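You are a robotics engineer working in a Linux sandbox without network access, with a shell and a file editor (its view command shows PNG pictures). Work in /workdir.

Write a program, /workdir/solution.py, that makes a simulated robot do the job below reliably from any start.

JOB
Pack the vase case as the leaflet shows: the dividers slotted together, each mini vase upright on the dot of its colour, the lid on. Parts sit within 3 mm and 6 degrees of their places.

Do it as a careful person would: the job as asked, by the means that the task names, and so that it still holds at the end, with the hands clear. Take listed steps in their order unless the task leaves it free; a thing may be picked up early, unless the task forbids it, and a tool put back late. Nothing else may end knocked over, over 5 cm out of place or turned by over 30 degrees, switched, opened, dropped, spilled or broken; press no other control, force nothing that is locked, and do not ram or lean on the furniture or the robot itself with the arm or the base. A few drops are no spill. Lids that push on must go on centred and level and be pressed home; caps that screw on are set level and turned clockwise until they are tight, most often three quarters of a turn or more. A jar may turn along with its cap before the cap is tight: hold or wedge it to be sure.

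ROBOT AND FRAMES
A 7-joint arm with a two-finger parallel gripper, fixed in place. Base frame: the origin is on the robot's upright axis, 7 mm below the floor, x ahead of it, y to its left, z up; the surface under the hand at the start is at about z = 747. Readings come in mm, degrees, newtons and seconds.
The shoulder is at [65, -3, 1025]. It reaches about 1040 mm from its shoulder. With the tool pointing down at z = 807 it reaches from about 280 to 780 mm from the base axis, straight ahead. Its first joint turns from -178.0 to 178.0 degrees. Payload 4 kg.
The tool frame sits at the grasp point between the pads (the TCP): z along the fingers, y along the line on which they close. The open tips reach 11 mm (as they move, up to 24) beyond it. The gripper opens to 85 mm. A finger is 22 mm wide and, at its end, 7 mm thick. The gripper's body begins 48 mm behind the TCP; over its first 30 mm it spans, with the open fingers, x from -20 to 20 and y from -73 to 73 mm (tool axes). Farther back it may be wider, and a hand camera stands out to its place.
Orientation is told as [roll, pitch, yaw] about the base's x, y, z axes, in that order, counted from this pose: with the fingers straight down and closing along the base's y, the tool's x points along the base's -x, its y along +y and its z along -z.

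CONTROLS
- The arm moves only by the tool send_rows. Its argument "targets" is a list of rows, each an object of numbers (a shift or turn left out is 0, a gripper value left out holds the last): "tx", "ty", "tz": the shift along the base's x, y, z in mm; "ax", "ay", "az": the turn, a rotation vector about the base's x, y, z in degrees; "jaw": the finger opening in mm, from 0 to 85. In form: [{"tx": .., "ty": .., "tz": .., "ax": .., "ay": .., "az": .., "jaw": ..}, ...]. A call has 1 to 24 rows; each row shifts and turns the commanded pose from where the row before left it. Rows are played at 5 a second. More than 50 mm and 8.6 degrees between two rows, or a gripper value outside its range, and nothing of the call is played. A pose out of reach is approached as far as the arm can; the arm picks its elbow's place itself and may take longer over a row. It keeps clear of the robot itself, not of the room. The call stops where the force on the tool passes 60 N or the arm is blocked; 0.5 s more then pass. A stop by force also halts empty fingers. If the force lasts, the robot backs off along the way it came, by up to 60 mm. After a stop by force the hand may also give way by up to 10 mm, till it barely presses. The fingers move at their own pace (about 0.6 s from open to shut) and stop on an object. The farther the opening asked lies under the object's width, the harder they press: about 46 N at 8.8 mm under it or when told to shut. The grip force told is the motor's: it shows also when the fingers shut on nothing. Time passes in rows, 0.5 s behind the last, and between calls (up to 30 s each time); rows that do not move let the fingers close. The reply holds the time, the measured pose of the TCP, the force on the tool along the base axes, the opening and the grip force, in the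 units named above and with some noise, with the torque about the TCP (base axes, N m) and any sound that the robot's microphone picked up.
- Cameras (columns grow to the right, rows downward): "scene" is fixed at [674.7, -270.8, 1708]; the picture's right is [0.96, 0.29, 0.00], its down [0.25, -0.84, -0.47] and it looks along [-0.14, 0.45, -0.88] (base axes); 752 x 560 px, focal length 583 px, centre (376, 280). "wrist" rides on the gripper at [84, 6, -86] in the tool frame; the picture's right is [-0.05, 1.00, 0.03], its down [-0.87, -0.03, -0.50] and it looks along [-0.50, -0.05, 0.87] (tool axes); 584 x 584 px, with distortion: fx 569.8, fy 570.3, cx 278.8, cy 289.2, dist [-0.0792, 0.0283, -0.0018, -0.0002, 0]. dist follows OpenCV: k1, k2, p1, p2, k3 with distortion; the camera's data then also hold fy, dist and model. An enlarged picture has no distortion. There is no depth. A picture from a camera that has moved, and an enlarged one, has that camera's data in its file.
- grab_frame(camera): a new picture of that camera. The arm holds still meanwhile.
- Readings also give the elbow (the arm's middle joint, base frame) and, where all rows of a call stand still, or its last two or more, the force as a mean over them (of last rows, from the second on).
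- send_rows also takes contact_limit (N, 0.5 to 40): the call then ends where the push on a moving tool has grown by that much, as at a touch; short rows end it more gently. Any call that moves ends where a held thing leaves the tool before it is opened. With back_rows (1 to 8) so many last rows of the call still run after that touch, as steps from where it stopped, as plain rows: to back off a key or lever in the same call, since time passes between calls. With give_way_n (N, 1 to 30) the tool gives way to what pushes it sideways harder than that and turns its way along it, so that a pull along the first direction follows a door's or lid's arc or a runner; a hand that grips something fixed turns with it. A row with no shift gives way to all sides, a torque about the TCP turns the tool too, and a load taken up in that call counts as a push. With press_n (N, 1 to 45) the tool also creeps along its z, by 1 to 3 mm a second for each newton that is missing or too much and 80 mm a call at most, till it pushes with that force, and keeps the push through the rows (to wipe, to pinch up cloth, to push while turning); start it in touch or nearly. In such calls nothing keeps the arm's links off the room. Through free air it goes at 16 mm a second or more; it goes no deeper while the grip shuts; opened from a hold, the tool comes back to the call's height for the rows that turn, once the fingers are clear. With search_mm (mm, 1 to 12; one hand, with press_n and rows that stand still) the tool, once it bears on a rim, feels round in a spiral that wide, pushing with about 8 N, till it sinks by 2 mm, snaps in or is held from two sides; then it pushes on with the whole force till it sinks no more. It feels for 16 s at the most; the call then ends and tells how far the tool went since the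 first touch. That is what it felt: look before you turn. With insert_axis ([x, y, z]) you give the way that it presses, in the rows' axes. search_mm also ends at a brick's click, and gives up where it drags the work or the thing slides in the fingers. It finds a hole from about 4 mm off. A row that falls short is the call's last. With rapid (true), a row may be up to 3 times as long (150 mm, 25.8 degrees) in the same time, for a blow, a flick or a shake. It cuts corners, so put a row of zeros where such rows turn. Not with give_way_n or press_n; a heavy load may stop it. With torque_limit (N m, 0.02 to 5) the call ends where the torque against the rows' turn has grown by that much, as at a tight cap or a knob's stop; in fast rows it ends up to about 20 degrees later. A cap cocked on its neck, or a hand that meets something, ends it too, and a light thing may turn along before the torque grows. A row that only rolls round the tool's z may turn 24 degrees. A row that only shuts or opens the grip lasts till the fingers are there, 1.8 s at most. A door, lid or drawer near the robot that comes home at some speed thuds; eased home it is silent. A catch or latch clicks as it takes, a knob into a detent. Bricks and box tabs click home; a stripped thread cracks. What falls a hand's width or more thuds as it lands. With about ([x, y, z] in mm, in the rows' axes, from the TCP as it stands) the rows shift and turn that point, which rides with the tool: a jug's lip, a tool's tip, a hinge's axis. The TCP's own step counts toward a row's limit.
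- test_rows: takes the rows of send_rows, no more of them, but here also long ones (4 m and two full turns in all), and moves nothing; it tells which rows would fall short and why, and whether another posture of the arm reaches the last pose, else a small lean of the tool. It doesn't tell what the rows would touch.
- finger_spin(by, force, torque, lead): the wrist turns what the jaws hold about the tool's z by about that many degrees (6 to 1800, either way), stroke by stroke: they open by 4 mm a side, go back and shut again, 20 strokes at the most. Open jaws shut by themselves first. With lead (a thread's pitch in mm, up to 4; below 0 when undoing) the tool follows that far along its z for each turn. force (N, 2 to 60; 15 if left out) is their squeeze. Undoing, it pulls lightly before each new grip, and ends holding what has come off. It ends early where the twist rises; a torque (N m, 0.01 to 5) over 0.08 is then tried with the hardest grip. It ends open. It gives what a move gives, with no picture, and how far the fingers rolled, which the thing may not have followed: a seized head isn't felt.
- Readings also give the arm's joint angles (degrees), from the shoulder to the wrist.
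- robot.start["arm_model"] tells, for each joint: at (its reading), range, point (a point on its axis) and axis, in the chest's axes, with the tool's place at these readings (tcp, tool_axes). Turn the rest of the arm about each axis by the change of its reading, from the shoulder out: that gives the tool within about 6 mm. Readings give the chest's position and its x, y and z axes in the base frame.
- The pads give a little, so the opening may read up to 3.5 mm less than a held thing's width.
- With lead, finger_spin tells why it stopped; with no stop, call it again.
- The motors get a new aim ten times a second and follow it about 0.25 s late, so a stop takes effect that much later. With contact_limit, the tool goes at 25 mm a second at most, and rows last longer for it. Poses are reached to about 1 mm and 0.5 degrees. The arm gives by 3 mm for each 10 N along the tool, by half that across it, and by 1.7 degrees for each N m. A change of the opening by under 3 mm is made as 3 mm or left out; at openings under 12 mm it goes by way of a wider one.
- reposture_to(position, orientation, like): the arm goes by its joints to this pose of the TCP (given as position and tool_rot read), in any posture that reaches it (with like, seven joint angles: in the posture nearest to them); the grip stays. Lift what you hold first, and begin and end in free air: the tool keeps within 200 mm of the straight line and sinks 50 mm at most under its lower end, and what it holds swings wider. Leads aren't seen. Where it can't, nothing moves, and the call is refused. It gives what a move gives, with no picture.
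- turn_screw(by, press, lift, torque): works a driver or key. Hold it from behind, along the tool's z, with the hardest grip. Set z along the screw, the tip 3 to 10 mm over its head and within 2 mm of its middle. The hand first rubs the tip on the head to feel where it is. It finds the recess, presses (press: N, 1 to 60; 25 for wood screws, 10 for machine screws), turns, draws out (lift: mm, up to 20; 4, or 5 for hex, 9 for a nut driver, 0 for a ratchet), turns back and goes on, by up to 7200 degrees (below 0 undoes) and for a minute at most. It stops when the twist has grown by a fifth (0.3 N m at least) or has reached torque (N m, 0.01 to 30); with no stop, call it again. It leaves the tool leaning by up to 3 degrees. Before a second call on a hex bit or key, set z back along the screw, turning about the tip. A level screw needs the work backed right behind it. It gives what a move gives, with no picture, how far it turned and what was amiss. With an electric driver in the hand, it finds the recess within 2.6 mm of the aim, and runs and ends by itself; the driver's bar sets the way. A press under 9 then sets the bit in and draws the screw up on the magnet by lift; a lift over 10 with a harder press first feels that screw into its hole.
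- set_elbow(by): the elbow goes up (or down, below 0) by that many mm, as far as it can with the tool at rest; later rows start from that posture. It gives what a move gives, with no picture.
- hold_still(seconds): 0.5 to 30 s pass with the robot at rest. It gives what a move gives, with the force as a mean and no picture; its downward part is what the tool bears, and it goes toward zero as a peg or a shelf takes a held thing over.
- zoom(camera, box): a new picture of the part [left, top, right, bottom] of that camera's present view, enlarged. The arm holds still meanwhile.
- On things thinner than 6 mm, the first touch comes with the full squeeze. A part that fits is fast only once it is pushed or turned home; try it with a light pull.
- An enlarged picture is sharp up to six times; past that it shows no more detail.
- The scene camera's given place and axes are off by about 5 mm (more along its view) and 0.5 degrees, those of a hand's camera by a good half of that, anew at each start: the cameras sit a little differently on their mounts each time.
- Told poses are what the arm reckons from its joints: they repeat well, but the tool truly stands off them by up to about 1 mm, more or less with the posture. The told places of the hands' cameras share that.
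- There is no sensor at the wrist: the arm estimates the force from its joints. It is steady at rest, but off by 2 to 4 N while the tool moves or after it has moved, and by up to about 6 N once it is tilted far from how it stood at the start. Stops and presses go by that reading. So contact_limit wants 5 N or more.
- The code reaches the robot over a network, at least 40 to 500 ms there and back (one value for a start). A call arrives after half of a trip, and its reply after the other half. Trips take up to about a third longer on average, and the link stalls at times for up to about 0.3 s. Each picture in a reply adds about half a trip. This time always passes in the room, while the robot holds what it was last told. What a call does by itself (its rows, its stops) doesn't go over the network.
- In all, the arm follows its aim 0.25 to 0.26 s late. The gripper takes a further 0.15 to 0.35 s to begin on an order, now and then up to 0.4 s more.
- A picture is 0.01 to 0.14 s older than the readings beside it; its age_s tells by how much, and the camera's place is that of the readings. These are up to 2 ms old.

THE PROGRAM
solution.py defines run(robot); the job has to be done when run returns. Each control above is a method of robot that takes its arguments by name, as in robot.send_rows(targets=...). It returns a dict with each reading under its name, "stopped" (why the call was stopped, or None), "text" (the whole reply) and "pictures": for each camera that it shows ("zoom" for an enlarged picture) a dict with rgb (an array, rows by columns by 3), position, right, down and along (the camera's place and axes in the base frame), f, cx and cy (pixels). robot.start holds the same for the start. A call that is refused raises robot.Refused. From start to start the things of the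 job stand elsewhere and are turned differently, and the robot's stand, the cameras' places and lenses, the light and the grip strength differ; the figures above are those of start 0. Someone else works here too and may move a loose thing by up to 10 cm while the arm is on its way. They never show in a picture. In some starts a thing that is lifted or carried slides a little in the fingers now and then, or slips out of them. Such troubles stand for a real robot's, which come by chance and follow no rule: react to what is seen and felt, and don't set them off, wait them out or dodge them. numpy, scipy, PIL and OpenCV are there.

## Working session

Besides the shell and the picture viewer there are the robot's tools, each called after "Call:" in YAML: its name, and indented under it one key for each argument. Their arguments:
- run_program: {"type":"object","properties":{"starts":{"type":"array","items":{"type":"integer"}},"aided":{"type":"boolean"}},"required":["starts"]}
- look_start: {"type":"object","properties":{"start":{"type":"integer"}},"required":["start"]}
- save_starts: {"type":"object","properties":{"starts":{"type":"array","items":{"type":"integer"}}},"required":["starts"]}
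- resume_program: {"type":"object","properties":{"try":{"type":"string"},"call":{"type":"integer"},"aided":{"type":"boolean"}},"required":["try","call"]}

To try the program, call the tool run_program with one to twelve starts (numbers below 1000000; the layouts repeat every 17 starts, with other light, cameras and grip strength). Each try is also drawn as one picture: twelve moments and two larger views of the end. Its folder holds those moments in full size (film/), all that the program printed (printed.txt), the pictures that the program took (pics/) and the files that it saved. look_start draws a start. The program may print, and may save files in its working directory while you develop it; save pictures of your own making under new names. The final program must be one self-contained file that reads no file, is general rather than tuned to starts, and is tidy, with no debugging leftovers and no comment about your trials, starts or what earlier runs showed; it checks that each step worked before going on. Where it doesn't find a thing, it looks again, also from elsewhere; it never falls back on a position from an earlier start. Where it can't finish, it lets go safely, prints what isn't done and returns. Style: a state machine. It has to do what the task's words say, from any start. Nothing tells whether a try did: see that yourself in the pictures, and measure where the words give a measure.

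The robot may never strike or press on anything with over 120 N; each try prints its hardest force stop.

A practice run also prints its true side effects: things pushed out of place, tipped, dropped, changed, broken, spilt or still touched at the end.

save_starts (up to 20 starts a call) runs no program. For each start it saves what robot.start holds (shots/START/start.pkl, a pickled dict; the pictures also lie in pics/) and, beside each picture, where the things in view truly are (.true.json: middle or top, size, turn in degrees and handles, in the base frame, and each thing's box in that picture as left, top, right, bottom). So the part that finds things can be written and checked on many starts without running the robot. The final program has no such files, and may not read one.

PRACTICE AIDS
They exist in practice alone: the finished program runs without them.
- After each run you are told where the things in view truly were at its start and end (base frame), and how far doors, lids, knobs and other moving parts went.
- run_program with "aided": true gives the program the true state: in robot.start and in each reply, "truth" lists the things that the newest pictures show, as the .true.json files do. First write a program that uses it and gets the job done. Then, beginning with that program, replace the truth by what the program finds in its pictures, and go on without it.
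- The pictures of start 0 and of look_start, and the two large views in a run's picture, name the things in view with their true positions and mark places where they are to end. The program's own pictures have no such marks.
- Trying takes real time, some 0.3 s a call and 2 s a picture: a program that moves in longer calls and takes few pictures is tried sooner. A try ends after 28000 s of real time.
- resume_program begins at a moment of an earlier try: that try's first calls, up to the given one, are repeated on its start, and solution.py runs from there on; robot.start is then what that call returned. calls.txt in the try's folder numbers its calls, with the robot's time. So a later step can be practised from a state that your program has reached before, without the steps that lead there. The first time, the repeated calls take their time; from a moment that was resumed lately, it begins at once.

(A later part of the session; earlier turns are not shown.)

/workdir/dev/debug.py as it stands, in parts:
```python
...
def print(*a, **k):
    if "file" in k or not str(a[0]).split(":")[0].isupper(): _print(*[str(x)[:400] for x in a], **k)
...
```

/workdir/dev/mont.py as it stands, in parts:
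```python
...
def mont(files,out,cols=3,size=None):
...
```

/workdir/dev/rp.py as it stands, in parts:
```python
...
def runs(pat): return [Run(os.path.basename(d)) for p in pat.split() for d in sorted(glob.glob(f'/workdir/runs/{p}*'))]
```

```bash
cd /workdir && cat src/f_world.py src/g_plan.py
```

```text
# ------------------------------------------------------------------- world

MAP_STEP = 5.0
ARM_RANGE = 1100.0


def blueness(view, points):
    """How much bluer than red the view shows the points; NaN for those outside it."""
    pixels = view.project(points)[0]
    red, green, blue = sample(view.rgb, pixels).transpose(2, 0, 1)
    return np.where(view.frames(pixels), np.log((blue + 0.04) / (red + 0.04)), np.nan)


class World:
    """What is known about the board and the things on it."""

    def __init__(self, level):
        self.level = level  # height of the board's top
        self.board, self.board_half, self.fixed = None, None, []
        self.case = Case(1.0)
        self.parts = []
        self.held = None
        axis = np.arange(-ARM_RANGE, ARM_RANGE, MAP_STEP)
        self.grid = np.stack(np.meshgrid(axis, axis, level), axis=-1)[:, :, 0]
        self.bare = np.zeros(self.grid.shape[:2], bool)

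    def find_board(self, views):
        """The board is the blue patch of its size; its y axis points away from the robot."""
        self.grid[..., 2] = self.level
        blue = np.fmax.reduce([blueness(view, self.grid) for view in views])
        in_range = norm(self.grid[..., :2], axis=-1) < ARM_RANGE
        options = []
        for threshold in np.arange(-0.2, 0.9, 0.05):
            patches, count = ndimage.label(ndimage.binary_opening((blue > threshold) & in_range, iterations=2))
            if count:
                patch = patches == np.bincount(patches.ravel())[1:].argmax() + 1
                middle, size, yaw = cv2.minAreaRect(self.grid[patch][:, :2].astype(np.float32))
                misfit = abs(np.sort(size)[::-1] - BOARD_SIZE * self.case.shape.scale).sum()
                pose = shift([*middle, self.level]) @ turn(Z * (yaw + 90 * (size[0] < size[1])))
                options.append((misfit, misfit - 0.02 * patch.sum(), pose, patch))
        options = [option for option in options if option[0] < 120]
        if not options:
            return False
        _, _, pose, self.bare = min(options, key=lambda option: option[1])
        self.board = pose @ turn(Z * 180 * (pose[:3, 1] @ place_of(pose) < 0))
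        self.board_half = BOARD_SIZE * self.case.shape.scale / 2
        self.fixed = self.furniture()
        return True

    def unpack_kit(self, view, pose, scale):
        """Lists the parts in the leaflet's order, with their seats in the case."""
        self.level = self.board[2, 3] = pose[2, 3]
        self.case = Case(scale)
        self.case.pose, self.case.missing = pose, False
        table = self.case.colour_table(view, pose, self)
        self.case.colours = [VASE_ORDER[column] for column in linear_sum_assignment(-table)[1]]
        floor = shift(Z * FLOOR * scale)
        self.parts = [Divider("long divider", scale, floor, crosswise=False)]
        self.parts += [Divider(f"{which} short divider", scale, floor @ shift(X * x * scale) @ turn(Z * 90), crosswise=True)
                       for which, x in (("first", -CELL / 2), ("second", CELL / 2))]
        self.parts += [Vase(colour, scale, shift(CELLS[self.case.colours.index(colour)] * scale)) for colour in VASE_ORDER]
        self.parts += [Lid(scale, shift(Z * LEDGE * scale))]

    def on_table(self, points):
        return (abs(apply(inverse(self.board), points)[..., :2]) < self.board_half + [220, 100]).all(axis=-1)

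    def ground(self, point):
        on_board = (abs(apply(inverse(self.board), point)[:2]) < self.board_half).all()
        return self.level - BOARD_THICKNESS * (not on_board)

    def mark_height(self, colour):
        """The height at which a cell shows its colour: that of its dot, or of its vase."""
        packed = any(part.packed and part.name.startswith(colour) for part in self.parts)
        return self.level + FLOOR + 42 * packed

    def seat_of(self, part):
        return self.case.pose @ part.seat

    def things(self, *but):
        return [part for part in [self.case, *self.parts] if not part.missing and part not in (*but, self.held)]

    def blockers(self, part):
        return [(solid, other.pose) for other in self.things(part) for solid in other.shape.opaque]

    def put(self, part, pose):
        """Notes where a part is; what is packed goes with the case."""
        if part is self.case:
            for other in self.parts:
                if other.packed:
                    other.pose = pose @ inverse(part.pose) @ other.pose
        part.pose, part.missing = pose, False

    def settled(self, view, part, sighting):
        """A part that seems to stand upright on the board or the table is fitted as doing so."""
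        for level in (self.level, self.level - BOARD_THICKNESS):
            if lean_of(sighting.pose) < 5 and abs(sighting.pose[2, 3] - level) < 4.5:
                foot = view.on_level(view.project(place_of(sighting.pose))[0], level)
                guess = part.standing(foot, heading(sighting.pose[:3, 0]))
                upright = fit(view, part.shape, guess, FLAT_ON_BOARD, 3, self.blockers(part))
                if upright.support > sighting.support - 0.08:
                    return upright
        return sighting

    def follow(self, view, part):
        """Fits a part where it was seen last."""
        sighting = part.refit(view, part.pose, self.blockers(part))
        return self.settled(view, part, sighting)

    def taken(self, part, pose):
        """Whether another thing is known to be where this sighting puts the part."""
        inner = apply(pose, part.shape.middle + 0.8 * (part.shape.corners - part.shape.middle))
        for other in self.things(part):
            local = apply(inverse(other.pose), inner)
            if np.mean(np.min([solid.distance(local) for solid in other.shape.solids], axis=0) < 1.5) > 0.5:
                return True
        return False

    def discover(self, view, part):
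        """Searches a whole view for a part. Returns whether it is there."""
        for sighting in part.sightings(view, self):
            if sighting.support < part.needed - 0.25:
                continue
            pose = self.by_colours(view, sighting.pose) if part is self.case else sighting.pose
            before = part.pose, part.missing
            self.put(part, pose)
            sighting = self.follow(view, part) if self.parts else sighting
            if sighting.support > part.needed and sighting.shown > 0.45 and not self.taken(part, sighting.pose):
                self.put(part, sighting.pose)
                return True
            self.put(part, before[0])
            part.missing = before[1]
        return False

    def by_colours(self, view, pose):
        """The case's pose, turned the way round in which its colours match."""
        if self.case.colours is None:
            return pose
        columns = [VASE_ORDER.index(colour) for colour in self.case.colours]
        return max((pose @ twin for twin in self.case.shape.symmetries),
                   key=lambda twin: self.case.colour_table(view, twin, self)[range(len(CELLS)), columns].sum())

    def locate(self, view, part, least_shown=0.4):
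        """Finds a part in a view, where it was or elsewhere. Returns whether it is there."""
        if part.pose is not None:
            sighting = self.follow(view, part)
            if sighting.support > part.needed + 0.1 and sighting.shown > least_shown:
                self.put(part, sighting.pose)
                return True
        return self.discover(view, part)

    def sits_right(self, view, part):
        """Whether the view shows a part in its seat."""
        seat, blockers = part.shape.twin_near(self.seat_of(part), part.pose), self.blockers(part)
        seated = best_of(fit(view, part.seated_shape, seat, part.seat_play, span, blockers, axes=seat) for span in (3, 8))
        free = fit(view, part.seated_shape, seated.pose, part.seat_play + [0, 0, 4, 0, 1, 0], 3, blockers, axes=seat)
        part.pose = seated.pose
        distance, angle = gap(seat, seated.pose)
        return seated.support > part.needed - 0.1 and distance < 2.5 and angle < 5 and free.pose[2, 3] < seat[2, 3] + 2.5

    def review(self, view, but=None):
        """Notices loose things that are no longer where they were."""
        for part in self.things(but):
            if not part.packed and view.shows(apply(part.pose, part.shape.corners)).mean() > 0.8:
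                sighting = self.follow(view, part)
                if sighting.shown > 0.7 and sighting.support < part.needed - 0.2:
                    part.missing = not self.discover(view, part)

    def furniture(self):
        """Board, table, and the slope that the leaflet may fill behind the board."""
        x, y = self.board_half
        slope = [(side * 900, y + back, z) for side in (-1, 1) for back, z in ((5, -9), (200, 265), (400, 265), (400, -9))]
        return [Solid(box((-x, x), (-y, y), (-100, 0))), Solid(slope),
                Solid(box((-x - 400, x + 400), (-y - 90, y + 600), (-100, -BOARD_THICKNESS)))]

    def clearance(self, points, *but):
        """How near the points come to the furniture or to a thing."""
        local = apply(inverse(self.board), points)
        nearest = min(solid.distance(local).min() for solid in self.fixed)
        for part in self.things(*but):
            near = points[norm(points - part.shape.centre(part.pose), axis=1) < part.shape.radius + max(nearest, 0)]
            if len(near):
                local = apply(inverse(part.pose), near)
                nearest = min(nearest, *(solid.distance(local).min() for solid in part.shape.solids))
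        return nearest

    def free_places(self, part, count=3):
        """Roomy places on the bare board, at an easy reach, where a part can be put down."""
        room = ndimage.distance_transform_edt(ndimage.binary_closing(self.bare)) * MAP_STEP
        points, room = self.grid[room > 35], room[room > 35] + 25
        for other in self.things(part):
            local = apply(inverse(other.pose), points + Z * 3)
            room = np.min([room, *(solid.distance(local) for solid in other.shape.solids)], axis=0)
        worth = np.minimum(room, 110) - 0.5 * np.maximum(abs(norm(points[:, :2], axis=1) - 590) - 70, 0)
        places = []
        for point in points[room > part.shape.radius][np.argsort(-worth[room > part.shape.radius])]:
            if len(places) < count and all(norm(point - place) > 70 for place in places):
                places.append(point * [1, 1, 0] + Z * self.level)
        return places


def calibrate(shots, case):
    """Solves for the wrist camera's offset on its mount, the case's pose and the kit's scale.

    `shots` are (view, sighting) pairs of the empty case from several sides.
    Also returns the worst view's error in mm.
    """
    lines = []
    for view, sighting in shots:
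        on_dots = sighting.match.hits(sighting.pose) & (sighting.match.owners == 0)
        twin = inverse(case.shape.twin_near(sighting.pose, case.pose)) @ sighting.pose
        lines.append((view.told, apply(twin, sighting.match.points[on_dots]) / case.shape.scale,
                      sighting.match.planes[on_dots] @ view.pose[:3, :3]))

    def unpack(x):
        return displacement(x[:6]), case.pose @ displacement(x[6:12]), 1 + x[12] / 100

    def misses(x):
        correction, pose, scale = unpack(x)
        return [(apply(inverse(told @ correction) @ pose, points * scale) * planes).sum(axis=1)
                for told, points, planes in lines]

    doubt = np.array([8, 8, 8, 1, 1, 1, 100, 100, 100, 0.3, 0.3, 100, 10])
    x = least_squares(lambda x: np.concatenate([*misses(x), x / doubt]), np.zeros(13), loss="soft_l1", f_scale=0.5).x
    return *unpack(x), max(math.sqrt(np.mean(miss ** 2)) for miss in misses(x))


# ---------------------------------------------------------------- planning

STANDOFF = 50.0  # length of the straight approach to a part
TRAVEL_HEIGHT = 78.0  # of the lowest point of hand and load, over the board


@functools.lru_cache(maxsize=None)
def hand_points(opening):
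    spacings = [3, 6, 10] * 2 + [16] * 5
    return np.vstack([solid.skin(spacing) for solid, spacing in zip(hand_solids(opening), spacings)])


@dataclass
class Plan:
    grasp: Grasp
    goal: np.ndarray  # where the part is to go
    final: bool  # whether that is its seat, or a place at which to take it anew


class Planner:
    """Chooses grasps, viewpoints and routes that the arm reaches without touching anything."""

    def __init__(self, arm, world):
        self.arm, self.world = arm, world

    def room(self, pose, opening, *but):
        return self.world.clearance(apply(pose, hand_points(round(opening))), *but)

    def strain(self, pose, way_out, opening, part):
        """What it costs to work at a pose; infinite where the arm cannot."""
        if not all(self.arm.reaches(shift(way) @ pose) for way in (0 * Z, way_out, way_out + 50 * Z)):
            return math.inf
        room = min(self.room(shift(share * way_out) @ pose, opening, part) for share in (0, 0.3, 1))
        if room < 0.8:
            return math.inf
        twist = abs(self.arm.posture(pose)[6])
        lean = angle_between(pose[:3, 2], -Z)
        return 60 / min(room, 8) + 0.05 * twist + max(twist - 120, 0) + 0.02 * lean ** 2

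    def choose(self, part):
        """The best way to take a part to its seat or, failing that, nearer to it."""
        holds = []
        for grasp in part.grasps():
            tool = part.pose @ grasp.tool
            holds.append((grasp.cost + self.strain(tool, -STANDOFF * tool[:3, 2], grasp.opened, part), grasp))
        holds = sorted((hold for hold in holds if hold[0] < math.inf), key=lambda hold: hold[0])
        seats = [self.world.seat_of(part) @ twin for twin in part.shape.symmetries]
        for goals in [seats, *part.stopovers(self.world.free_places(part))]:
            best, least = None, math.inf
            for (cost, grasp), goal in itertools.product(holds, goals):
                if cost < least:
                    tool = goal @ grasp.tool
                    cost += self.strain(tool, -STANDOFF * tool[:3, 2], grasp.loose, part)
                    if cost < least:
                        best, least = Plan(grasp, goal, goals is seats), cost
            if best:
                return best
        raise Trouble(f"the {part.name} cannot be gripped where it is")

    def viewpoint(self, mount, target, distance, side, slant):
        """The tool pose nearest to one that shows the target from that side and slant."""
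        bearing = heading(target - self.arm.shoulder)
        changes = itertools.product((0, 60, 120), range(-160, 181, 20), range(-70, 31, 10))
        for farther, around, over in sorted(changes, key=lambda c: 0.4 * c[0] + 0.3 * abs(c[1]) + abs(c[2])):
            pose = (shift(target) @ turn(Z * (bearing + side + around)) @ turn(Y * (slant + over)) @ turn(Z * 90)
                    @ DOWN @ shift(-Z * (distance + farther)) @ turn(X * -7) @ inverse(mount))
            if self.arm.reaches(pose) and self.room(pose, WIDE_OPEN) > 30:
                return pose
        raise Trouble("there is no viewpoint in reach")

    def route(self, goal, points):
        """Corners of a way up, across and down that keeps the points of hand and load clear."""
        start = self.arm.aim
        for height in self.world.level + TRAVEL_HEIGHT + np.arange(0, 250, 25):
            up, over = (shift(Z * max(height - apply(pose, points)[:, 2].min(), 0)) @ pose for pose in (start, goal))
            if all(self.world.clearance(apply(pose, points)) > 12 for pose in self.arm.line(up, over, 30)):
                return [up, up, over, over, goal]
        raise Trouble("there is no free way")
```

```bash
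cd /workdir && cat src/h_packer.py
```

```text
# ----------------------------------------------------------- state machine

MAX_TRIES = 7  # for each part, and for the survey
# Where the camera aims beside the case, and from what distance, side and slant.
CALIBRATION_VIEWS = (((0, 0, 0), 220, -110, 25), ((0, 0, 0), 300, -50, 40), ((90, 0, 0), 330, 0, 20),
                     ((-90, 0, 0), 330, 0, 20), ((0, 0, 0), 200, 0, 0), ((0, 90, 0), 330, 0, 20),
                     ((0, -90, 0), 330, 0, 20), ((0, 0, 0), 215, 50, 38), ((0, 0, 0), 220, 110, 20))


class State(Enum):
    SURVEY = auto()
    CALIBRATE = auto()
    CHOOSE = auto()
    FIND = auto()
    GRASP = auto()
    CARRY = auto()
    SEAT = auto()
    RELEASE = auto()
    CHECK = auto()
    RECOVER = auto()
    GIVE_UP = auto()
    DONE = auto()


class Packer:
    """Each state is a method of its name that returns the next state, or raises Trouble."""

    def __init__(self, robot):
        self.robot = robot
        self.arm = Arm(robot)
        self.world = World(TABLE_HEIGHT + BOARD_THICKNESS)
        self.planner = Planner(self.arm, self.world)
        self.mount = inverse(self.arm.pose) @ View(robot.start["pictures"]["wrist"]).told
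        self.correction = np.eye(4)
        self.overview = []
        self.part, self.plan = None, None
        self.in_hand = None  # the held part in the tool frame
        self.failures = collections.Counter()

    def run(self):
        state = State.SURVEY
        while state is not State.DONE:
            try:
                state = getattr(self, state.name.lower())()
            except (Trouble, self.robot.Refused) as trouble:
                print(f"{state.name}: {trouble}")
                self.failures[self.part] += 1
                state = State.RECOVER if self.failures[self.part] < MAX_TRIES else State.GIVE_UP

    # Moving and looking

    def travel(self, goal):
        points = hand_points(round(self.arm.jaw))
        if self.world.held:
            points = np.vstack([points, apply(self.in_hand, self.part.shape.skin)])
        nearby = max(gap(self.arm.aim, goal)) < 12
        self.arm.move(*([goal] if nearby else self.planner.route(goal, points)), stride=25 if self.world.held else 45)

    def look(self):
        view = View(self.robot.grab_frame(camera="wrist")["pictures"]["wrist"], self.correction)
        self.arm.pose = view.told @ inverse(self.mount)
        view.hand = [(solid, self.arm.pose) for solid in hand_solids(self.arm.opening)[:6]]
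        if self.world.held:
            self.watch_load(view)
        return view

    def look_at(self, target, distance, side, slant):
        self.travel(self.planner.viewpoint(self.mount, target, distance, side, slant))
        return self.look()

    def watch_load(self, view):
        """Measures how the part sits in the fingers."""
        part, tool = self.part, self.arm.pose
        sighting = part.refit_held(view, tool, self.in_hand, self.world.blockers(part))
        if sighting.support > part.needed - 0.15:
            self.in_hand = inverse(tool) @ sighting.pose
        part.pose = tool @ self.in_hand
        view.hand += [(solid, part.pose) for solid in part.shape.opaque]

    def sweep(self, side=0):
        """Overlapping views of the whole board and its surroundings."""
        for share in (-0.8, 0, 0.8):
            yield self.look_at(apply(self.world.board, X * share * self.world.board_half[0]), 500, side, 10)

    def search(self, part):
        """Looks for a part where it was, around there, and then everywhere, from changing sides."""
        for side in (0, 70, -70):
            nearby = [] if part.pose is None else [place_of(part.pose) * [1, 1, 0] + Z * self.world.level]
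            for view in itertools.chain((self.look_at(spot, 400, side, 20) for spot in nearby), self.sweep(side)):
                self.world.review(view, but=part)
                if self.world.locate(view, part):
                    return
        part.missing = True
        raise Trouble(f"the {part.name} is not to be seen")

    def inspect(self, part):
        """Takes a close look at a part, after searching for it if need be."""
        for change in (0, 60):
            if part.missing:
                self.search(part)
            target = part.shape.centre(part.pose)
            side = part.best_side(heading(target - self.arm.shoulder)) + change
            view = self.look_at(target, 190 + 1.4 * part.shape.radius, side, part.best_slant)
            self.world.review(view, but=part)
            if self.world.locate(view, part):
                return view
            part.missing = True
        raise Trouble(f"the {part.name} is not clear to see")

    # States

    def survey(self):
        """Finds the board in the scene camera, and the case on the board."""
        if not self.world.find_board([View(self.robot.grab_frame(camera="scene")["pictures"]["scene"])]):
            raise Trouble("the board is not to be seen")
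        self.overview = list(self.sweep())
        if not any(self.world.discover(view, self.world.case) for view in self.overview):
            raise Trouble("the case is not to be seen")
        return State.CALIBRATE

    def calibrate(self):
        """Views the case from all round, to learn its size and height and how the camera sits."""
        world, shots = self.world, []
        for beside, *wish in CALIBRATION_VIEWS:
            view = self.look_at(place_of(world.case.pose) + beside, *wish)
            for rough in world.case.sightings(view, world)[:1]:
                sighting = fit(view, world.case.shape, rough.pose, UNSURE, 3)
                if sighting.support > world.case.needed:
                    shots.append((view, sighting))
        if len(shots) < 6:
            raise Trouble("the case is not clear to see")
        correction, pose, scale, error = calibrate(shots, world.case)
        if error > 0.8:
            raise Trouble("the views of the case do not agree")
        self.correction = correction
        for view in [*self.overview, shots[0][0]]:
            view.pose = view.told @ correction
        world.unpack_kit(shots[0][0], pose, scale)
        world.find_board(self.overview)
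        for part in world.parts:
            any(world.discover(view, part) for view in self.overview)
        return State.CHOOSE

    def choose(self):
        self.part = next((part for part in self.world.parts if not part.packed), None)
        return State.FIND if self.part else State.DONE

    def find(self):
        self.inspect(self.part)
        self.arm.raise_elbow()
        return State.GRASP

    def grasp(self):
        arm, world, part = self.arm, self.world, self.part
        self.plan = self.planner.choose(part)
        grasp, planned = self.plan.grasp, part.pose
        arm.jaw = grasp.opened
        self.travel(part.pose @ grasp.tool @ shift(-Z * STANDOFF))
        view = self.look()
        if not world.locate(view, part, least_shown=0.25) or max(gap(part.pose, planned)) > 8:
            raise Trouble(f"the {part.name} is no longer where it was")
        tool = part.pose @ grasp.tool
        arm.move(tool @ shift(-Z * 30))
        if arm.feel(tool, stride=3) and gap(arm.pose, tool)[0] > 2:
            raise Trouble(f"the fingers met something on their way to the {part.name}")
        arm.set_jaw(grasp.shut)
        if not grasp.holds(arm.opening):
            raise Trouble(f"the fingers missed the {part.name}")
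        world.held, self.in_hand = part, inverse(grasp.tool)
        arm.move(shift(Z * 20) @ arm.aim, stride=5)
        return State.CARRY

    def goal(self):
        """The tool pose that puts the held part where it is to go."""
        if self.plan.final:
            self.plan.goal = self.part.shape.twin_near(self.world.seat_of(self.part), self.plan.goal)
        return self.plan.goal @ inverse(self.in_hand)

    def height(self):
        """How far the held part is above its goal."""
        return (self.arm.pose @ self.in_hand)[2, 3] - self.plan.goal[2, 3]

    def sight_goal(self):
        """Looks at the held part and the case. Returns how far the part is from its goal."""
        view = self.look()
        if self.plan.final and not self.world.locate(view, self.world.case, least_shown=0.1):
            raise Trouble("the case is no longer where it was")
        self.goal()
        offset = place_of(self.part.pose) - place_of(self.plan.goal)
        return norm(offset[:2]), gap(self.part.pose, self.plan.goal)[1]

    def carry(self):
        """Brings the part over its goal, and looks until part and case are in line."""
        for _ in range(4):
            self.travel(shift(Z * self.part.hover) @ self.goal())
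            if max(self.sight_goal()) < 3:
                return State.SEAT
        raise Trouble(f"the {self.part.name} does not come to rest over its place")

    def seat(self):
        """Lowers the part. Where it lands on an edge, it is lined up anew and rubbed till it drops in."""
        arm, part = self.arm, self.part
        for width in (0, 1.0, 1.6, 2.2, 2.8):
            goal = self.goal()
            arm.move(shift(Z * np.clip(self.height(), 3, part.hover - 4)) @ goal, stride=2)
            arm.feel(shift(-Z) @ goal, stride=1.5)
            if self.height() > 2.5 and width:
                self.rub(width)
                arm.feel(shift(-Z) @ goal, stride=1.5)
            if self.height() > 2.5:
                arm.move(shift(Z * 4) @ arm.aim, stride=2)
            aside, askew = self.sight_goal()
            if self.height() < 3.5 and aside < part.tolerance and askew < 3.5:
                if part.press:
                    arm.feel(shift(-Z * 5) @ arm.aim, limit=part.press, stride=0.7)
                return State.RELEASE
        raise Trouble(f"the {part.name} does not go down")

    def rub(self, width):
        touching = shift(Z * (self.height() - 1.2)) @ self.plan.goal
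        self.arm.play([touching @ displacement(width * step) @ inverse(self.in_hand) for step in self.part.rubbing()])

    def release(self):
        arm, part = self.arm, self.part
        part.pose, self.world.held = arm.pose @ self.in_hand, None
        arm.play([shift(Z * (arm.pose[2, 3] - arm.aim[2, 3] - 0.3)) @ arm.aim])
        arm.set_jaw(self.plan.grasp.loose)
        arm.move(arm.aim @ shift(-Z * STANDOFF), stride=8)
        return State.CHECK if self.plan.final else State.FIND

    def check(self):
        world, part = self.world, self.part
        part.packed = True
        view = self.inspect(world.case)
        part.packed = world.sits_right(view, part)
        if not part.packed:
            raise Trouble(f"the {part.name} does not sit right")
        return State.CHOOSE

    def recover(self):
        """Backs off, with the part if it is still in the fingers."""
        arm, world = self.arm, self.world
        arm.set_jaw(arm.jaw)
        if world.held and not self.plan.grasp.holds(arm.opening):
            self.part.pose, self.part.missing, world.held = arm.pose @ self.in_hand, True, None
        if self.plan and not world.held:
            arm.set_jaw(max(arm.jaw, self.plan.grasp.loose))
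        arm.move(shift(Z * 30) @ arm.aim, stride=8)
        if world.held:
            return State.CARRY
        return State.CHOOSE if world.parts else State.SURVEY

    def give_up(self):
        print("Not done:", ", ".join(part.name for part in self.world.parts if not part.packed) or "everything")
        return State.DONE


def run(robot):
    Packer(robot).run()
```

```bash
cd /workdir && cat dev/build.sh dev/debug.py dev/ed.py dev/summ.py dev/seg.sh dev/brief.sh dev/rp.py; ls dev runs; nproc
```

```text
#!/bin/bash
# dev/build.sh [final]
cd /workdir; cat src/*.py > solution.py; [ "$1" = final ] || cat dev/debug.py >> solution.py; python -c "import ast;ast.parse(open('solution.py').read())"


# ================= dev only =================
import pickle, time, traceback, sys, io
np.set_printoptions(suppress=True, precision=2, linewidth=200)
LOG = open("log.txt", "w")
def log(*a):
    print(*a, file=LOG); LOG.flush()
_print = print
def print(*a, **k):
    if "file" in k or not str(a[0]).split(":")[0].isupper(): _print(*[str(x)[:400] for x in a], **k)
class Spy:
    def __init__(s, robot):
        s.robot, s.start, s.Refused, s.calls, s.truth, s.npic = robot, robot.start, robot.Refused, [], None, 0
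    def __getattr__(s, name):
        def call(**k):
            try: r = getattr(s.robot, name)(**k)
            except s.Refused as e:
                s.calls.append((name, k, str(e))); log("   REFUSED", name, e); raise
            if r.get("pictures"): s.npic += 1; s.truth = r.get("truth")
            q = dict(r); q["pictures"] = {c: {a: b for a, b in p.items() if a != "rgb"} for c, p in (r.get("pictures") or {}).items()}
            s.calls.append((name, k, q))
            if name in ("grab_frame", "zoom"): log(f"   #{len(s.calls)} pic {s.npic}")
            else: log(f"   #{len(s.calls)} {name} n={len(k.get('targets', []))} lim={k.get('contact_limit')} t={r.get('t')} p={r.get('position')} r={r.get('tool_rot')} F={r.get('contact_force')} w={r.get('gripper_width')} {r.get('finger_force')}N", r["stopped"] or "", r.get("heard") or "")
            return r
        return call
def truth_of(spy, part):
    T = collections.defaultdict(list)
    for t in spy.truth or []: T[t["name"]].append(t)
    key = {"case": "vase case", "lid": "lid"}.get(part.name, " ".join(part.name.split()[-2:-1]))
    ts = [t for k, tt in T.items() for t in tt if key in k and "board" not in k and (part.name != "case" or k == "vase case")]
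    return min(ts, key=lambda t: norm(part.shape.centre(part.pose) - t["centre"])) if ts and part.pose is not None else None
def versus(spy, part):
    t = truth_of(spy, part)
    if not t: return ""
    n = 360 / len(part.shape.symmetries)
    return f"ERR {part.shape.centre(part.pose) - t['centre']} yaw {(heading(part.pose[:, 0]) - t['yaw'] + n / 2) % n - n / 2:.1f} lean {lean_of(part.pose):.1f}/{t['tilt']}"
_fit, _cal, FITS, LAST = fit, calibrate, [], [0]
def fit(view, shape, guess, *a, **k):
    s = _fit(view, shape, guess, *a, **k); who = sys._getframe(1).f_code.co_name
    LAST[0] = max(LAST[0], s.support)
    if who not in ("<genexpr>", "recognise", "<listcomp>"):
        d = inverse(guess) @ s.pose
        W = PACKER.world; name = next((p.name for p in W.parts if p.shape is shape), "case")
        FITS.append(dict(n=len(PACKER.robot.calls), who=who, name=name, guess=guess, pose=s.pose, sup=s.support, shown=s.shown))
        log(f"      fit {who} {shape.groups[0].paint} sup {s.support:.2f} shown {s.shown:.2f} n {len(s.match.points)} d {place_of(d)} {turn_of(d)}")
    return s
def calibrate(*a):
    r = _cal(*a); log("CAL", place_of(r[0]), turn_of(r[0]), place_of(r[1]), round(lean_of(r[1]), 2), r[2:]); return r
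def run(robot):
    spy = Spy(robot); P = Packer(spy); t0 = time.process_time(); globals()["PACKER"] = P
    def wrapstate(name):
        f = getattr(P, name)
        def g():
            log(f"{name.upper()} {P.part.name if P.part else ''} cpu {time.process_time() - t0:.0f}")
            try: return f()
            except Trouble as e:
                log(f"  TROUBLE #{len(spy.calls)} {name}:", str(e)[:90]); raise
            finally:
                if name in ("find", "carry", "check") and P.part.pose is not None: log("  =", P.part.name, place_of(P.part.pose), versus(spy, P.part))
                if name in ("calibrate", "carry", "check") and P.world.case.pose is not None: log("  = case", place_of(P.world.case.pose), versus(spy, P.world.case))
                if name == "grasp" and P.plan: log("  plan", place_of(P.plan.grasp.tool), f"pitch {angle_between(P.plan.grasp.tool[:3, 2], -Z):.0f}", P.plan.grasp.width, P.plan.final)
                if name == "seat": d = inverse(P.plan.goal) @ P.arm.pose @ P.in_hand; log("  seated", place_of(d), turn_of(d))
                if name == "check": d = inverse(P.part.shape.twin_near(P.world.seat_of(P.part), P.part.pose)) @ P.part.pose; log("  sits", place_of(d), turn_of(d))
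        setattr(P, name, g)
    wl, sr = P.watch_load, P.world.sits_right
    def watch_load(view):
        before = P.in_hand; wl(view); part = P.part; t = truth_of(spy, part); tool = P.arm.pose
        m = Match(view, part.shape, part.pose, 1, []) if 0 else None
        nominal = part.shape.centre(inverse(P.plan.grasp.tool)); d = P.in_hand @ P.plan.grasp.tool
        FITS.append(dict(n=len(spy.calls), who="load", name=part.name, guess=tool @ before, pose=part.pose, sup=LAST[0], shown=0))
        log("      load", part.name.split()[0], "est", part.shape.centre(P.in_hand) - nominal, turn_of(d), f"sup {LAST[0]:.2f}", *(("true", apply(inverse(tool), t["centre"]) - nominal, t["tilt"], f"/{lean_of(part.pose):.1f}") if t else ()), "KEPT" if before is P.in_hand else "")
    def sits_right(view, part):
        LAST[0] = 0; r = sr(view, part); FITS.append(dict(n=len(spy.calls), who="sits", name=part.name, guess=part.pose, pose=part.pose, sup=LAST[0], shown=r)); return r
    P.watch_load = lambda view: (LAST.__setitem__(0, 0), watch_load(view)); P.world.sits_right = sits_right
    fo = P.world.follow
    def follow(view, part):
        g = part.pose; s = fo(view, part); d = inverse(g) @ s.pose; who = sys._getframe(1).f_code.co_name
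        FITS.append(dict(n=len(spy.calls), who="follow", name=part.name, guess=g, pose=s.pose, sup=s.support, shown=s.shown))
        if who != "review" or s.support < part.needed: log(f"      {who} {part.name.split()[0]} sup {s.support:.2f} shown {s.shown:.2f} d {place_of(d).round(1)} {turn_of(d).round(1)}")
        return s
    P.world.follow = follow
    for st in State:
        if st is not State.DONE: wrapstate(st.name.lower())
    try: P.run()
    except Exception: log(traceback.format_exc()); print(traceback.format_exc()[-400:])
    finally:
        st = dict(robot.start); st["pictures"] = {c: {a: b for a, b in p.items() if a != "rgb"} for c, p in st["pictures"].items()}
        pickle.dump((st, spy.calls), open("calls.pkl", "wb")); pickle.dump(FITS, open("fits.pkl", "wb"))
def sub(f,a,b,n=1):
    import glob; f=glob.glob(f'/workdir/src/{f}_*.py')[0] if len(f)==1 else f
    s=open(f).read(); assert a in s,(f,a); open(f,'w').write(s.replace(a,b,n))
def cut(f,a,b,new):
    import glob; f=glob.glob(f'/workdir/src/{f}_*.py')[0] if len(f)==1 else f
    s=open(f).read(); i=s.index(a); j=s.index(b,i+1) if b else len(s); open(f,'w').write(s[:i]+new+s[j:])
"""summ.py run-number: verdict from the last truth (aided) + troubles"""
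import sys,glob,re,pickle,numpy as np,itertools
for d in sorted(glob.glob(f'/workdir/runs/{sys.argv[1]}_start*'),key=lambda d:int(d.split('start')[-1])):
    log=open(d+'/log.txt').read(); tr=re.findall(r'TROUBLE (#\d+) (\w+): (.*)',log)
    def short(m): return re.sub(r'the arm did not arrive: (stopped in row \d+: )?','',m).replace('the ','').replace(' vase','').replace(' divider','')[:44]
    out=[f"{g[0][0]} {k[0]}:{k[1]}"+(f" x{len(g)}" if len(g)>1 else '') for k,g in ((k,list(g)) for k,g in itertools.groupby(tr,key=lambda t:(t[1],short(t[2]))))]
    sl=[]
    for m in re.finditer(r'#(\d+) pic \d+\n\s+load (\w+) est \[(.*?)\] \[(.*?)\] sup (\S+)(?: true \[(.*?)\] (\d+) /(\S+))?',log):
        e=np.array(m[3].split(),float); t=np.array(m[6].split(),float) if m[6] else e
        if np.abs(t).max()>2.5 or np.abs(t-e).max()>2.2 or (m[7] and abs(float(m[7])-float(m[8]))>2.5): sl.append(f"#{m[1]} {m[2]} e{e.round().astype(int)} t{t.round().astype(int)} {m[7] or ''}/{m[8] or ''}")
    print(d.split('/')[-1],'lid' if 'CHOOSE lid' in log else 'NOT DONE','CRASH' if 'Traceback' in log else '','heard:'+','.join(re.findall(r"N .*\['(\w+)",log)) if "['" in log else '','; '.join(out[:7]))
    if sl: print('      slides:','; '.join(sl[:4]),len(sl))
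#!/bin/bash
# seg.sh run from to
sed -n "/^   #$2 /,/^   #$3 /p" /workdir/runs/$1/log.txt | grep -v "fit settled" | sed 's/  */ /g; s/send_rows //; s/lim=None //; s/ t=[0-9.]*//; s/, / /g; s/stopped in row/STOP/; s/the force on the tool changed.*/force/' | cut -c1-${4:-150}
#!/bin/bash
# brief.sh run_dir [pattern]
grep -E "${2:-^  (=|plan|in hand|seated|sits|TROUBLE)|^CAL}" /workdir/runs/$1/log.txt | cut -c1-${3:-130}
from tv import *
import re,os
class Run:
    def __init__(s,d):
        s.d=d=sorted(glob.glob(f'/workdir/runs/{d}'))[-1]; s.start,s.calls=pickle.load(open(d+'/calls.pkl','rb'))
        fs=[f for f in sorted(glob.glob(d+'/pics/*.png'),key=lambda f:int(os.path.basename(f).split('_')[0])) if '/000_' not in f]
        s.pics=[i+1 for i,c in enumerate(s.calls) if c[0] in('grab_frame','zoom')]; s.files=dict(zip(s.pics,fs))
        s.log=open(d+'/log.txt').read(); m=re.findall(r'CAL \[(.*?)\] \[(.*?)\] \[(.*?)\].*?float64\((.*?)\)',s.log)
        s.C=displacement(np.array((m[-1][0]+' '+m[-1][1]).split(),float)) if m else np.eye(4); s.k=float(m[-1][3]) if m else 1.; s.level=float(m[-1][2].split()[2]) if m else 756.
        p=dict(s.start['pictures']['wrist'],rgb=np.zeros((584,584,3),np.uint8)); s.mount=inverse(s.tool(s.start))@View(p).told
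        s.fits=pickle.load(open(d+'/fits.pkl','rb')) if os.path.exists(d+'/fits.pkl') else []
    def tool(s,r):
        P=shift(r['position']); P[:3,:3]=Rotation.from_euler('xyz',r['tool_rot'],degrees=True).as_matrix()@DOWN[:3,:3]; return P
    def pic(s,n):
        (c,p),=s.calls[n-1][2]['pictures'].items(); return c,dict(p,rgb=cv2.imread(s.files[n])[...,::-1].copy())
    def view(s,n):
        c,p=s.pic(n); v=View(p,s.C if c=='wrist' else np.eye(4)); r=s.calls[n-1][2]; v.truth=r.get('truth'); r=next((c[2] for c in s.calls[:n][::-1] if 'gripper_width' in c[2]),s.start); v.tool=v.told@inverse(s.mount) if c=='wrist' else s.tool(r)
        v.hand=[(h,v.tool) for h in hand_solids(r['gripper_width'])[:6]]; return v
    def shape(s,name):
        k=s.k
        return case_shape(k) if name=='case' else lid_shape(k) if name=='lid' else vase_shape(k,name.split()[0]) if 'vase' in name else Divider(name,k,None,'short' in name).shape
    def show(s,sel,out='/workdir/v/a.jpg',cols=4,size=380):
        ims=[]
        for f in s.fits:
            if sel(f):
                v=s.view(f['n']); sh=s.shape(f['name']); m=Match(v,sh,f['pose'],1,[]); im=crop(v,Sighting(f['pose'],0,0,0,m),size=size)
                cv2.putText(im,f"#{f['n']} {f['who']} {f['sup']:.2f}",(4,14),0,.5,(0,255,255),1); ims.append(im)
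        if out: mont(ims,out,cols)
        return ims
def tname(t):
    n=t['name']; return 'case' if n=='vase case' else 'lid' if 'lid' in n else n.replace(' mini','') if ('mini' in n or 'divider' in n) else None
def truth_things(R,v,cache={}):
    out=[]
    for t in v.truth:
        n=tname(t)
        if n and t['tilt']<5:
            if (R.d,n) not in cache: cache[R.d,n]=R.shape(n)
            sh=cache[R.d,n]; out.append((n,sh,shift(t['centre'])@turn(Z*t['yaw'])@shift(-sh.middle)))
    return out
def mkpart(R,name):
    k=R.k; return Case(k) if name=='case' else Lid(k,None) if name=='lid' else Vase(name.split()[0],k,None) if 'vase' in name else Divider(name,k,None,'short' in name)
def runs(pat): return [Run(os.path.basename(d)) for p in pat.split() for d in sorted(glob.glob(f'/workdir/runs/{p}*'))]
dev:
brief.sh
build.sh
cal0.npy
cal6.pkl
col.py
debug.py
e1.py
e2.py
e3.py
e4.py
ed.py
geo.py
geo2.py
lib0.py
log4.pkl
mont.py
opt.py
rp.py
seg.sh
summ.py
t1.py
t10.py
t11.py
t2.py
t3.py
t4.py
t5.py
t6.py
t7.py
t8.py
t9.py
tv.py

runs:
002_start0
003_start0
004_start0
005_start0
006_start1
006_start10
006_start12
006_start13
006_start14
006_start16
006_start2
006_start22
006_start7
006_start8
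007_start0
008_start0
009_start0
009_start3
009_start4
010_start0
010_start3
010_start4
011_start0
011_start1
011_start10
011_start13
011_start14
011_start2
011_start3
011_start5
011_start7
011_start8
2
```

View /workdir/start0/pics/000_scene.png

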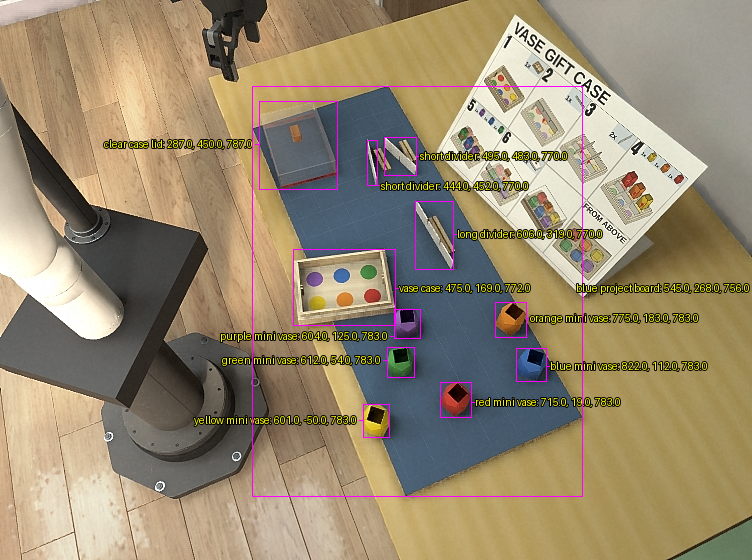

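```bash
cd /workdir/dev && cat tv.py mont.py t11.py; python summ.py 011; cat > t12.py <<'E'
from rp import *
ims=[]
for R in runs('011_start0 011_start7'):
    ns=[f['n'] for f in R.fits if f['who']=='load' and 'divider' in f['name']]
    print(R.d,ns)
    for n in ns[:4]:
        im=cv2.imread(R.files[n]); cv2.putText(im,f"{n}",(4,24),0,.8,(0,255,255),2); ims.append(cv2.resize(im,(440,440)))
mont(ims,'/workdir/v/a.jpg',4)
E
python t12.py
```

```text
"""offline helpers"""
import sys,pickle,glob,time
sys.path.insert(0,'/workdir/dev')
from mont import mont
exec(''.join(open(f).read() for f in sorted(glob.glob('/workdir/src/*.py'))))
np.set_printoptions(suppress=True,precision=2,linewidth=200)
def draw(view,sights,img=None,k=1):
    if img is None: img=cv2.resize((view.rgb[...,::-1]*255).astype(np.uint8),None,fx=k,fy=k,interpolation=cv2.INTER_CUBIC)
    for s in sights:
        if s is None or not len(s.match.points): continue
        uv=(view.project(apply(s.pose,s.match.points))[0]+.5)*k-.5
        for u,h in zip(uv,s.match.hits(s.pose)): cv2.circle(img,(int(round(u[0])),int(round(u[1]))),1 if k>1 else 0,(0,255,0) if h else (255,0,255),-1)
    return img
def crop(view,s,k=3,size=300,shape=None):
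    img=draw(view,[s],k=k)
    if not len(s.match.points): return cv2.resize(img,(size,size))
    uv=view.project(apply(s.pose,s.match.points))[0]*k; c=(uv.min(0)+uv.max(0))/2; h=int(np.ptp(uv,axis=0).max()*1.25+20)
    return cv2.resize(cv2.getRectSubPix(img,(h,h),(float(c[0]),float(c[1]))),(size,size),interpolation=cv2.INTER_AREA)
def tpose(t): return shift([*t['centre'][:2],t['foot_top_z'][0]])@turn(Z*t['yaw'])
def load6(s):
    d=pickle.load(open(f'/workdir/runs/006_start{s}/log.pkl','rb')); V=[]
    for t,p in [('start',d['start']['pictures']['wrist'])]+d['log']:
        if 'dist' in p:
            v=View(p); v.hand=[(h,v.told@inverse(d['M'])) for h in hand_solids(85)[:6]]; V.append((t,v))
    d['scale']=d['truth']['blue project board'][0]['size'][0]/805
    return d,V
S6=(1,2,7,8,10,12,13,14,16,22)
import sys,cv2,numpy as np
def mont(files,out,cols=3,size=None):
    ims=[cv2.imread(f) if isinstance(f,str) else f for f in files]
    if size: ims=[cv2.resize(m,None,fx=size/m.shape[1],fy=size/m.shape[1],interpolation=cv2.INTER_AREA) for m in ims]
    h=max(m.shape[0] for m in ims); w=max(m.shape[1] for m in ims)
    rows=(len(ims)+cols-1)//cols
    M=np.zeros((rows*h,cols*w,3),np.uint8)
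    for i,m in enumerate(ims):
        m=m.copy()
        if isinstance(files[i],str): cv2.putText(m,files[i].split('/')[-1][:-4],(4,14),0,.5,(0,0,255),1)
        M[i//cols*h:i//cols*h+m.shape[0],i%cols*w:i%cols*w+m.shape[1]]=m
    cv2.imwrite(out,M,[cv2.IMWRITE_JPEG_QUALITY,92])
if __name__=='__main__':
    mont(sys.argv[4:],sys.argv[1],int(sys.argv[2]),int(sys.argv[3]) or None)
from rp import *
import sys
rng=np.random.default_rng(0); bad=[]; sup=[]; E=[]
for R in runs(sys.argv[2]):
    P={}; cnt=collections.Counter()
    for f in R.fits:
        if f['who']!='load' or sys.argv[1] not in f['name']: continue
        cnt[f['name']]+=1
        if cnt[f['name']]>4: continue
        v=R.view(f['n']); part=P.get(f['name']) or P.setdefault(f['name'],mkpart(R,f['name'])); T=truth_things(R,v)
        me=min(T,key=lambda t:gap(t[2],f['pose'])[0]+100*(t[0] not in f['name'])); B=[(s,t[2]) for t in T if t is not me for s in t[1].opaque]
        h=inverse(v.tool)@f['guess']; dx=(apply(inverse(v.tool),me[1].centre(me[2]))-part.shape.centre(h)); h=shift(X*dx[0])@h
        if abs(dx[2])>20: continue
        for d in (-7,0,6):
            S=part.refit_held(v,v.tool,shift(X*d)@h,B); e=part.shape.centre(inverse(v.tool)@S.pose)[0]-part.shape.centre(h)[0]; sup.append(S.support); E.append(abs(e))
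            if abs(e)>1.8:
                print(R.d[-7:],f['n'],f['name'][:5],d,round(e,1),round(S.support,2),'h',round(f['pose'][2,3]-R.level),end=' | ')
                if not bad or bad[-1][0]!=f['n']: bad.append((f['n'],crop(v,S,size=400)))
print('\n',len(E),len(bad),np.percentile(sup,[1,10,50]),np.percentile(E,[50,90,99]))
if bad: mont([b[1] for b in bad[:8]],'../v/a.jpg',4)
011_start0 NOT DONE   #84 seat:first short does not go down; #234 carry:held thing left tool; commanded pos; #312 carry:case is no longer where it was x7
      slides: #57 first e[0 0 0] t[-6  0  1] 0/0.2; #61 first e[-1  0  0] t[-5  0  0] 0/0.2; #68 first e[-2  0  0] t[-5 -1  1] 0/0.2; #75 first e[-3  0  0] t[-6  0  1] 0/0.3 14
011_start1 NOT DONE   #29 grasp:long cannot be gripped where it is x7
011_start2 lid   #30 grasp:long is no longer where it was; #83 grasp:held thing left tool; commanded pose
011_start3 NOT DONE   #263 seat:case is no longer where it was x7
      slides: #136 red e[ 0  0 -1] t[ 0 -1  1] 0/1.5 1
011_start5 lid   #247 check:blue does not sit right
      slides: #239 blue e[-2  0  1] t[1 1 0] 0/2.9; #242 blue e[-3  0  1] t[0 1 0] 2/1.8 2
011_start7 NOT DONE   #66 check:first short does not sit right; #118 seat:first short does not go down x6
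011_start8 NOT DONE   #26 calibrate:views of case do not agree; #98 check:first short does not sit right x2; #129 grasp:first short is no longer where it was; #175 seat:first short does not go down; #206 check:first short does not sit right x2; #275 seat:first short does not go down
      slides: #268 first e[1 0 0] t[ 0 -1 -2] 0/0.3; #275 first e[1 0 0] t[ 0  0 -2] 0/0.2 2
011_start10 NOT DONE   #69 check:first short does not sit right; #83 grasp:first short is no longer where it was; #110 check:first short does not sit right x4; #200 find:first short is not clear to see
      slides: #101 first e[1 0 0] t[ 2  0 -4] 0/0.1; #104 first e[ 1 -1  0] t[ 2  0 -4] 0/0.1; #157 first e[1 0 0] t[ 2  0 -4] 0/0.1; #160 first e[ 1 -1  0] t[ 1  0 -4] 0/0.1 4
011_start13 NOT DONE   #45 check:long does not sit right; #57 grasp:long is no longer where it was; #107 seat:long does not go down x5
      slides: #75 long e[0 0 0] t[-8  0 -6] 0/0.3; #79 long e[0 0 0] t[-8  0 -6] 0/0.3; #86 long e[0 0 0] t[-8  0 -6] 0/0.2; #93 long e[0 0 0] t[-7 -1 -6] 0/0.3 30
011_start14 NOT DONE   #33 find:long is not clear to see; #101 check:second short does not sit right x2; #141 find:second short is not clear to see; #185 check:second short does not sit right; #239 seat:second short does not go down x3
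      slides: #119 second e[1 0 0] t[ 1  0 -6] 0/0.3; #123 second e[1 0 0] t[ 1  0 -7] 0/0.2; #126 second e[1 0 0] t[ 2  0 -6] 0/0.2; #165 second e[1 0 0] t[ 2  0 -5] 0/0.2 25
/workdir/runs/011_start0 [36, 39, 57, 61, 68, 75, 81, 84, 88, 90, 93, 110, 113]
/workdir/runs/011_start7 [37, 40, 57, 60, 86, 90, 97, 104, 111, 118, 122, 126, 133, 140, 147, 154, 158, 162, 169, 176, 183, 190, 194, 198, 205, 212, 219, 226, 230, 234, 241, 248, 255, 262, 266, 270, 277, 284, 291, 298]
```

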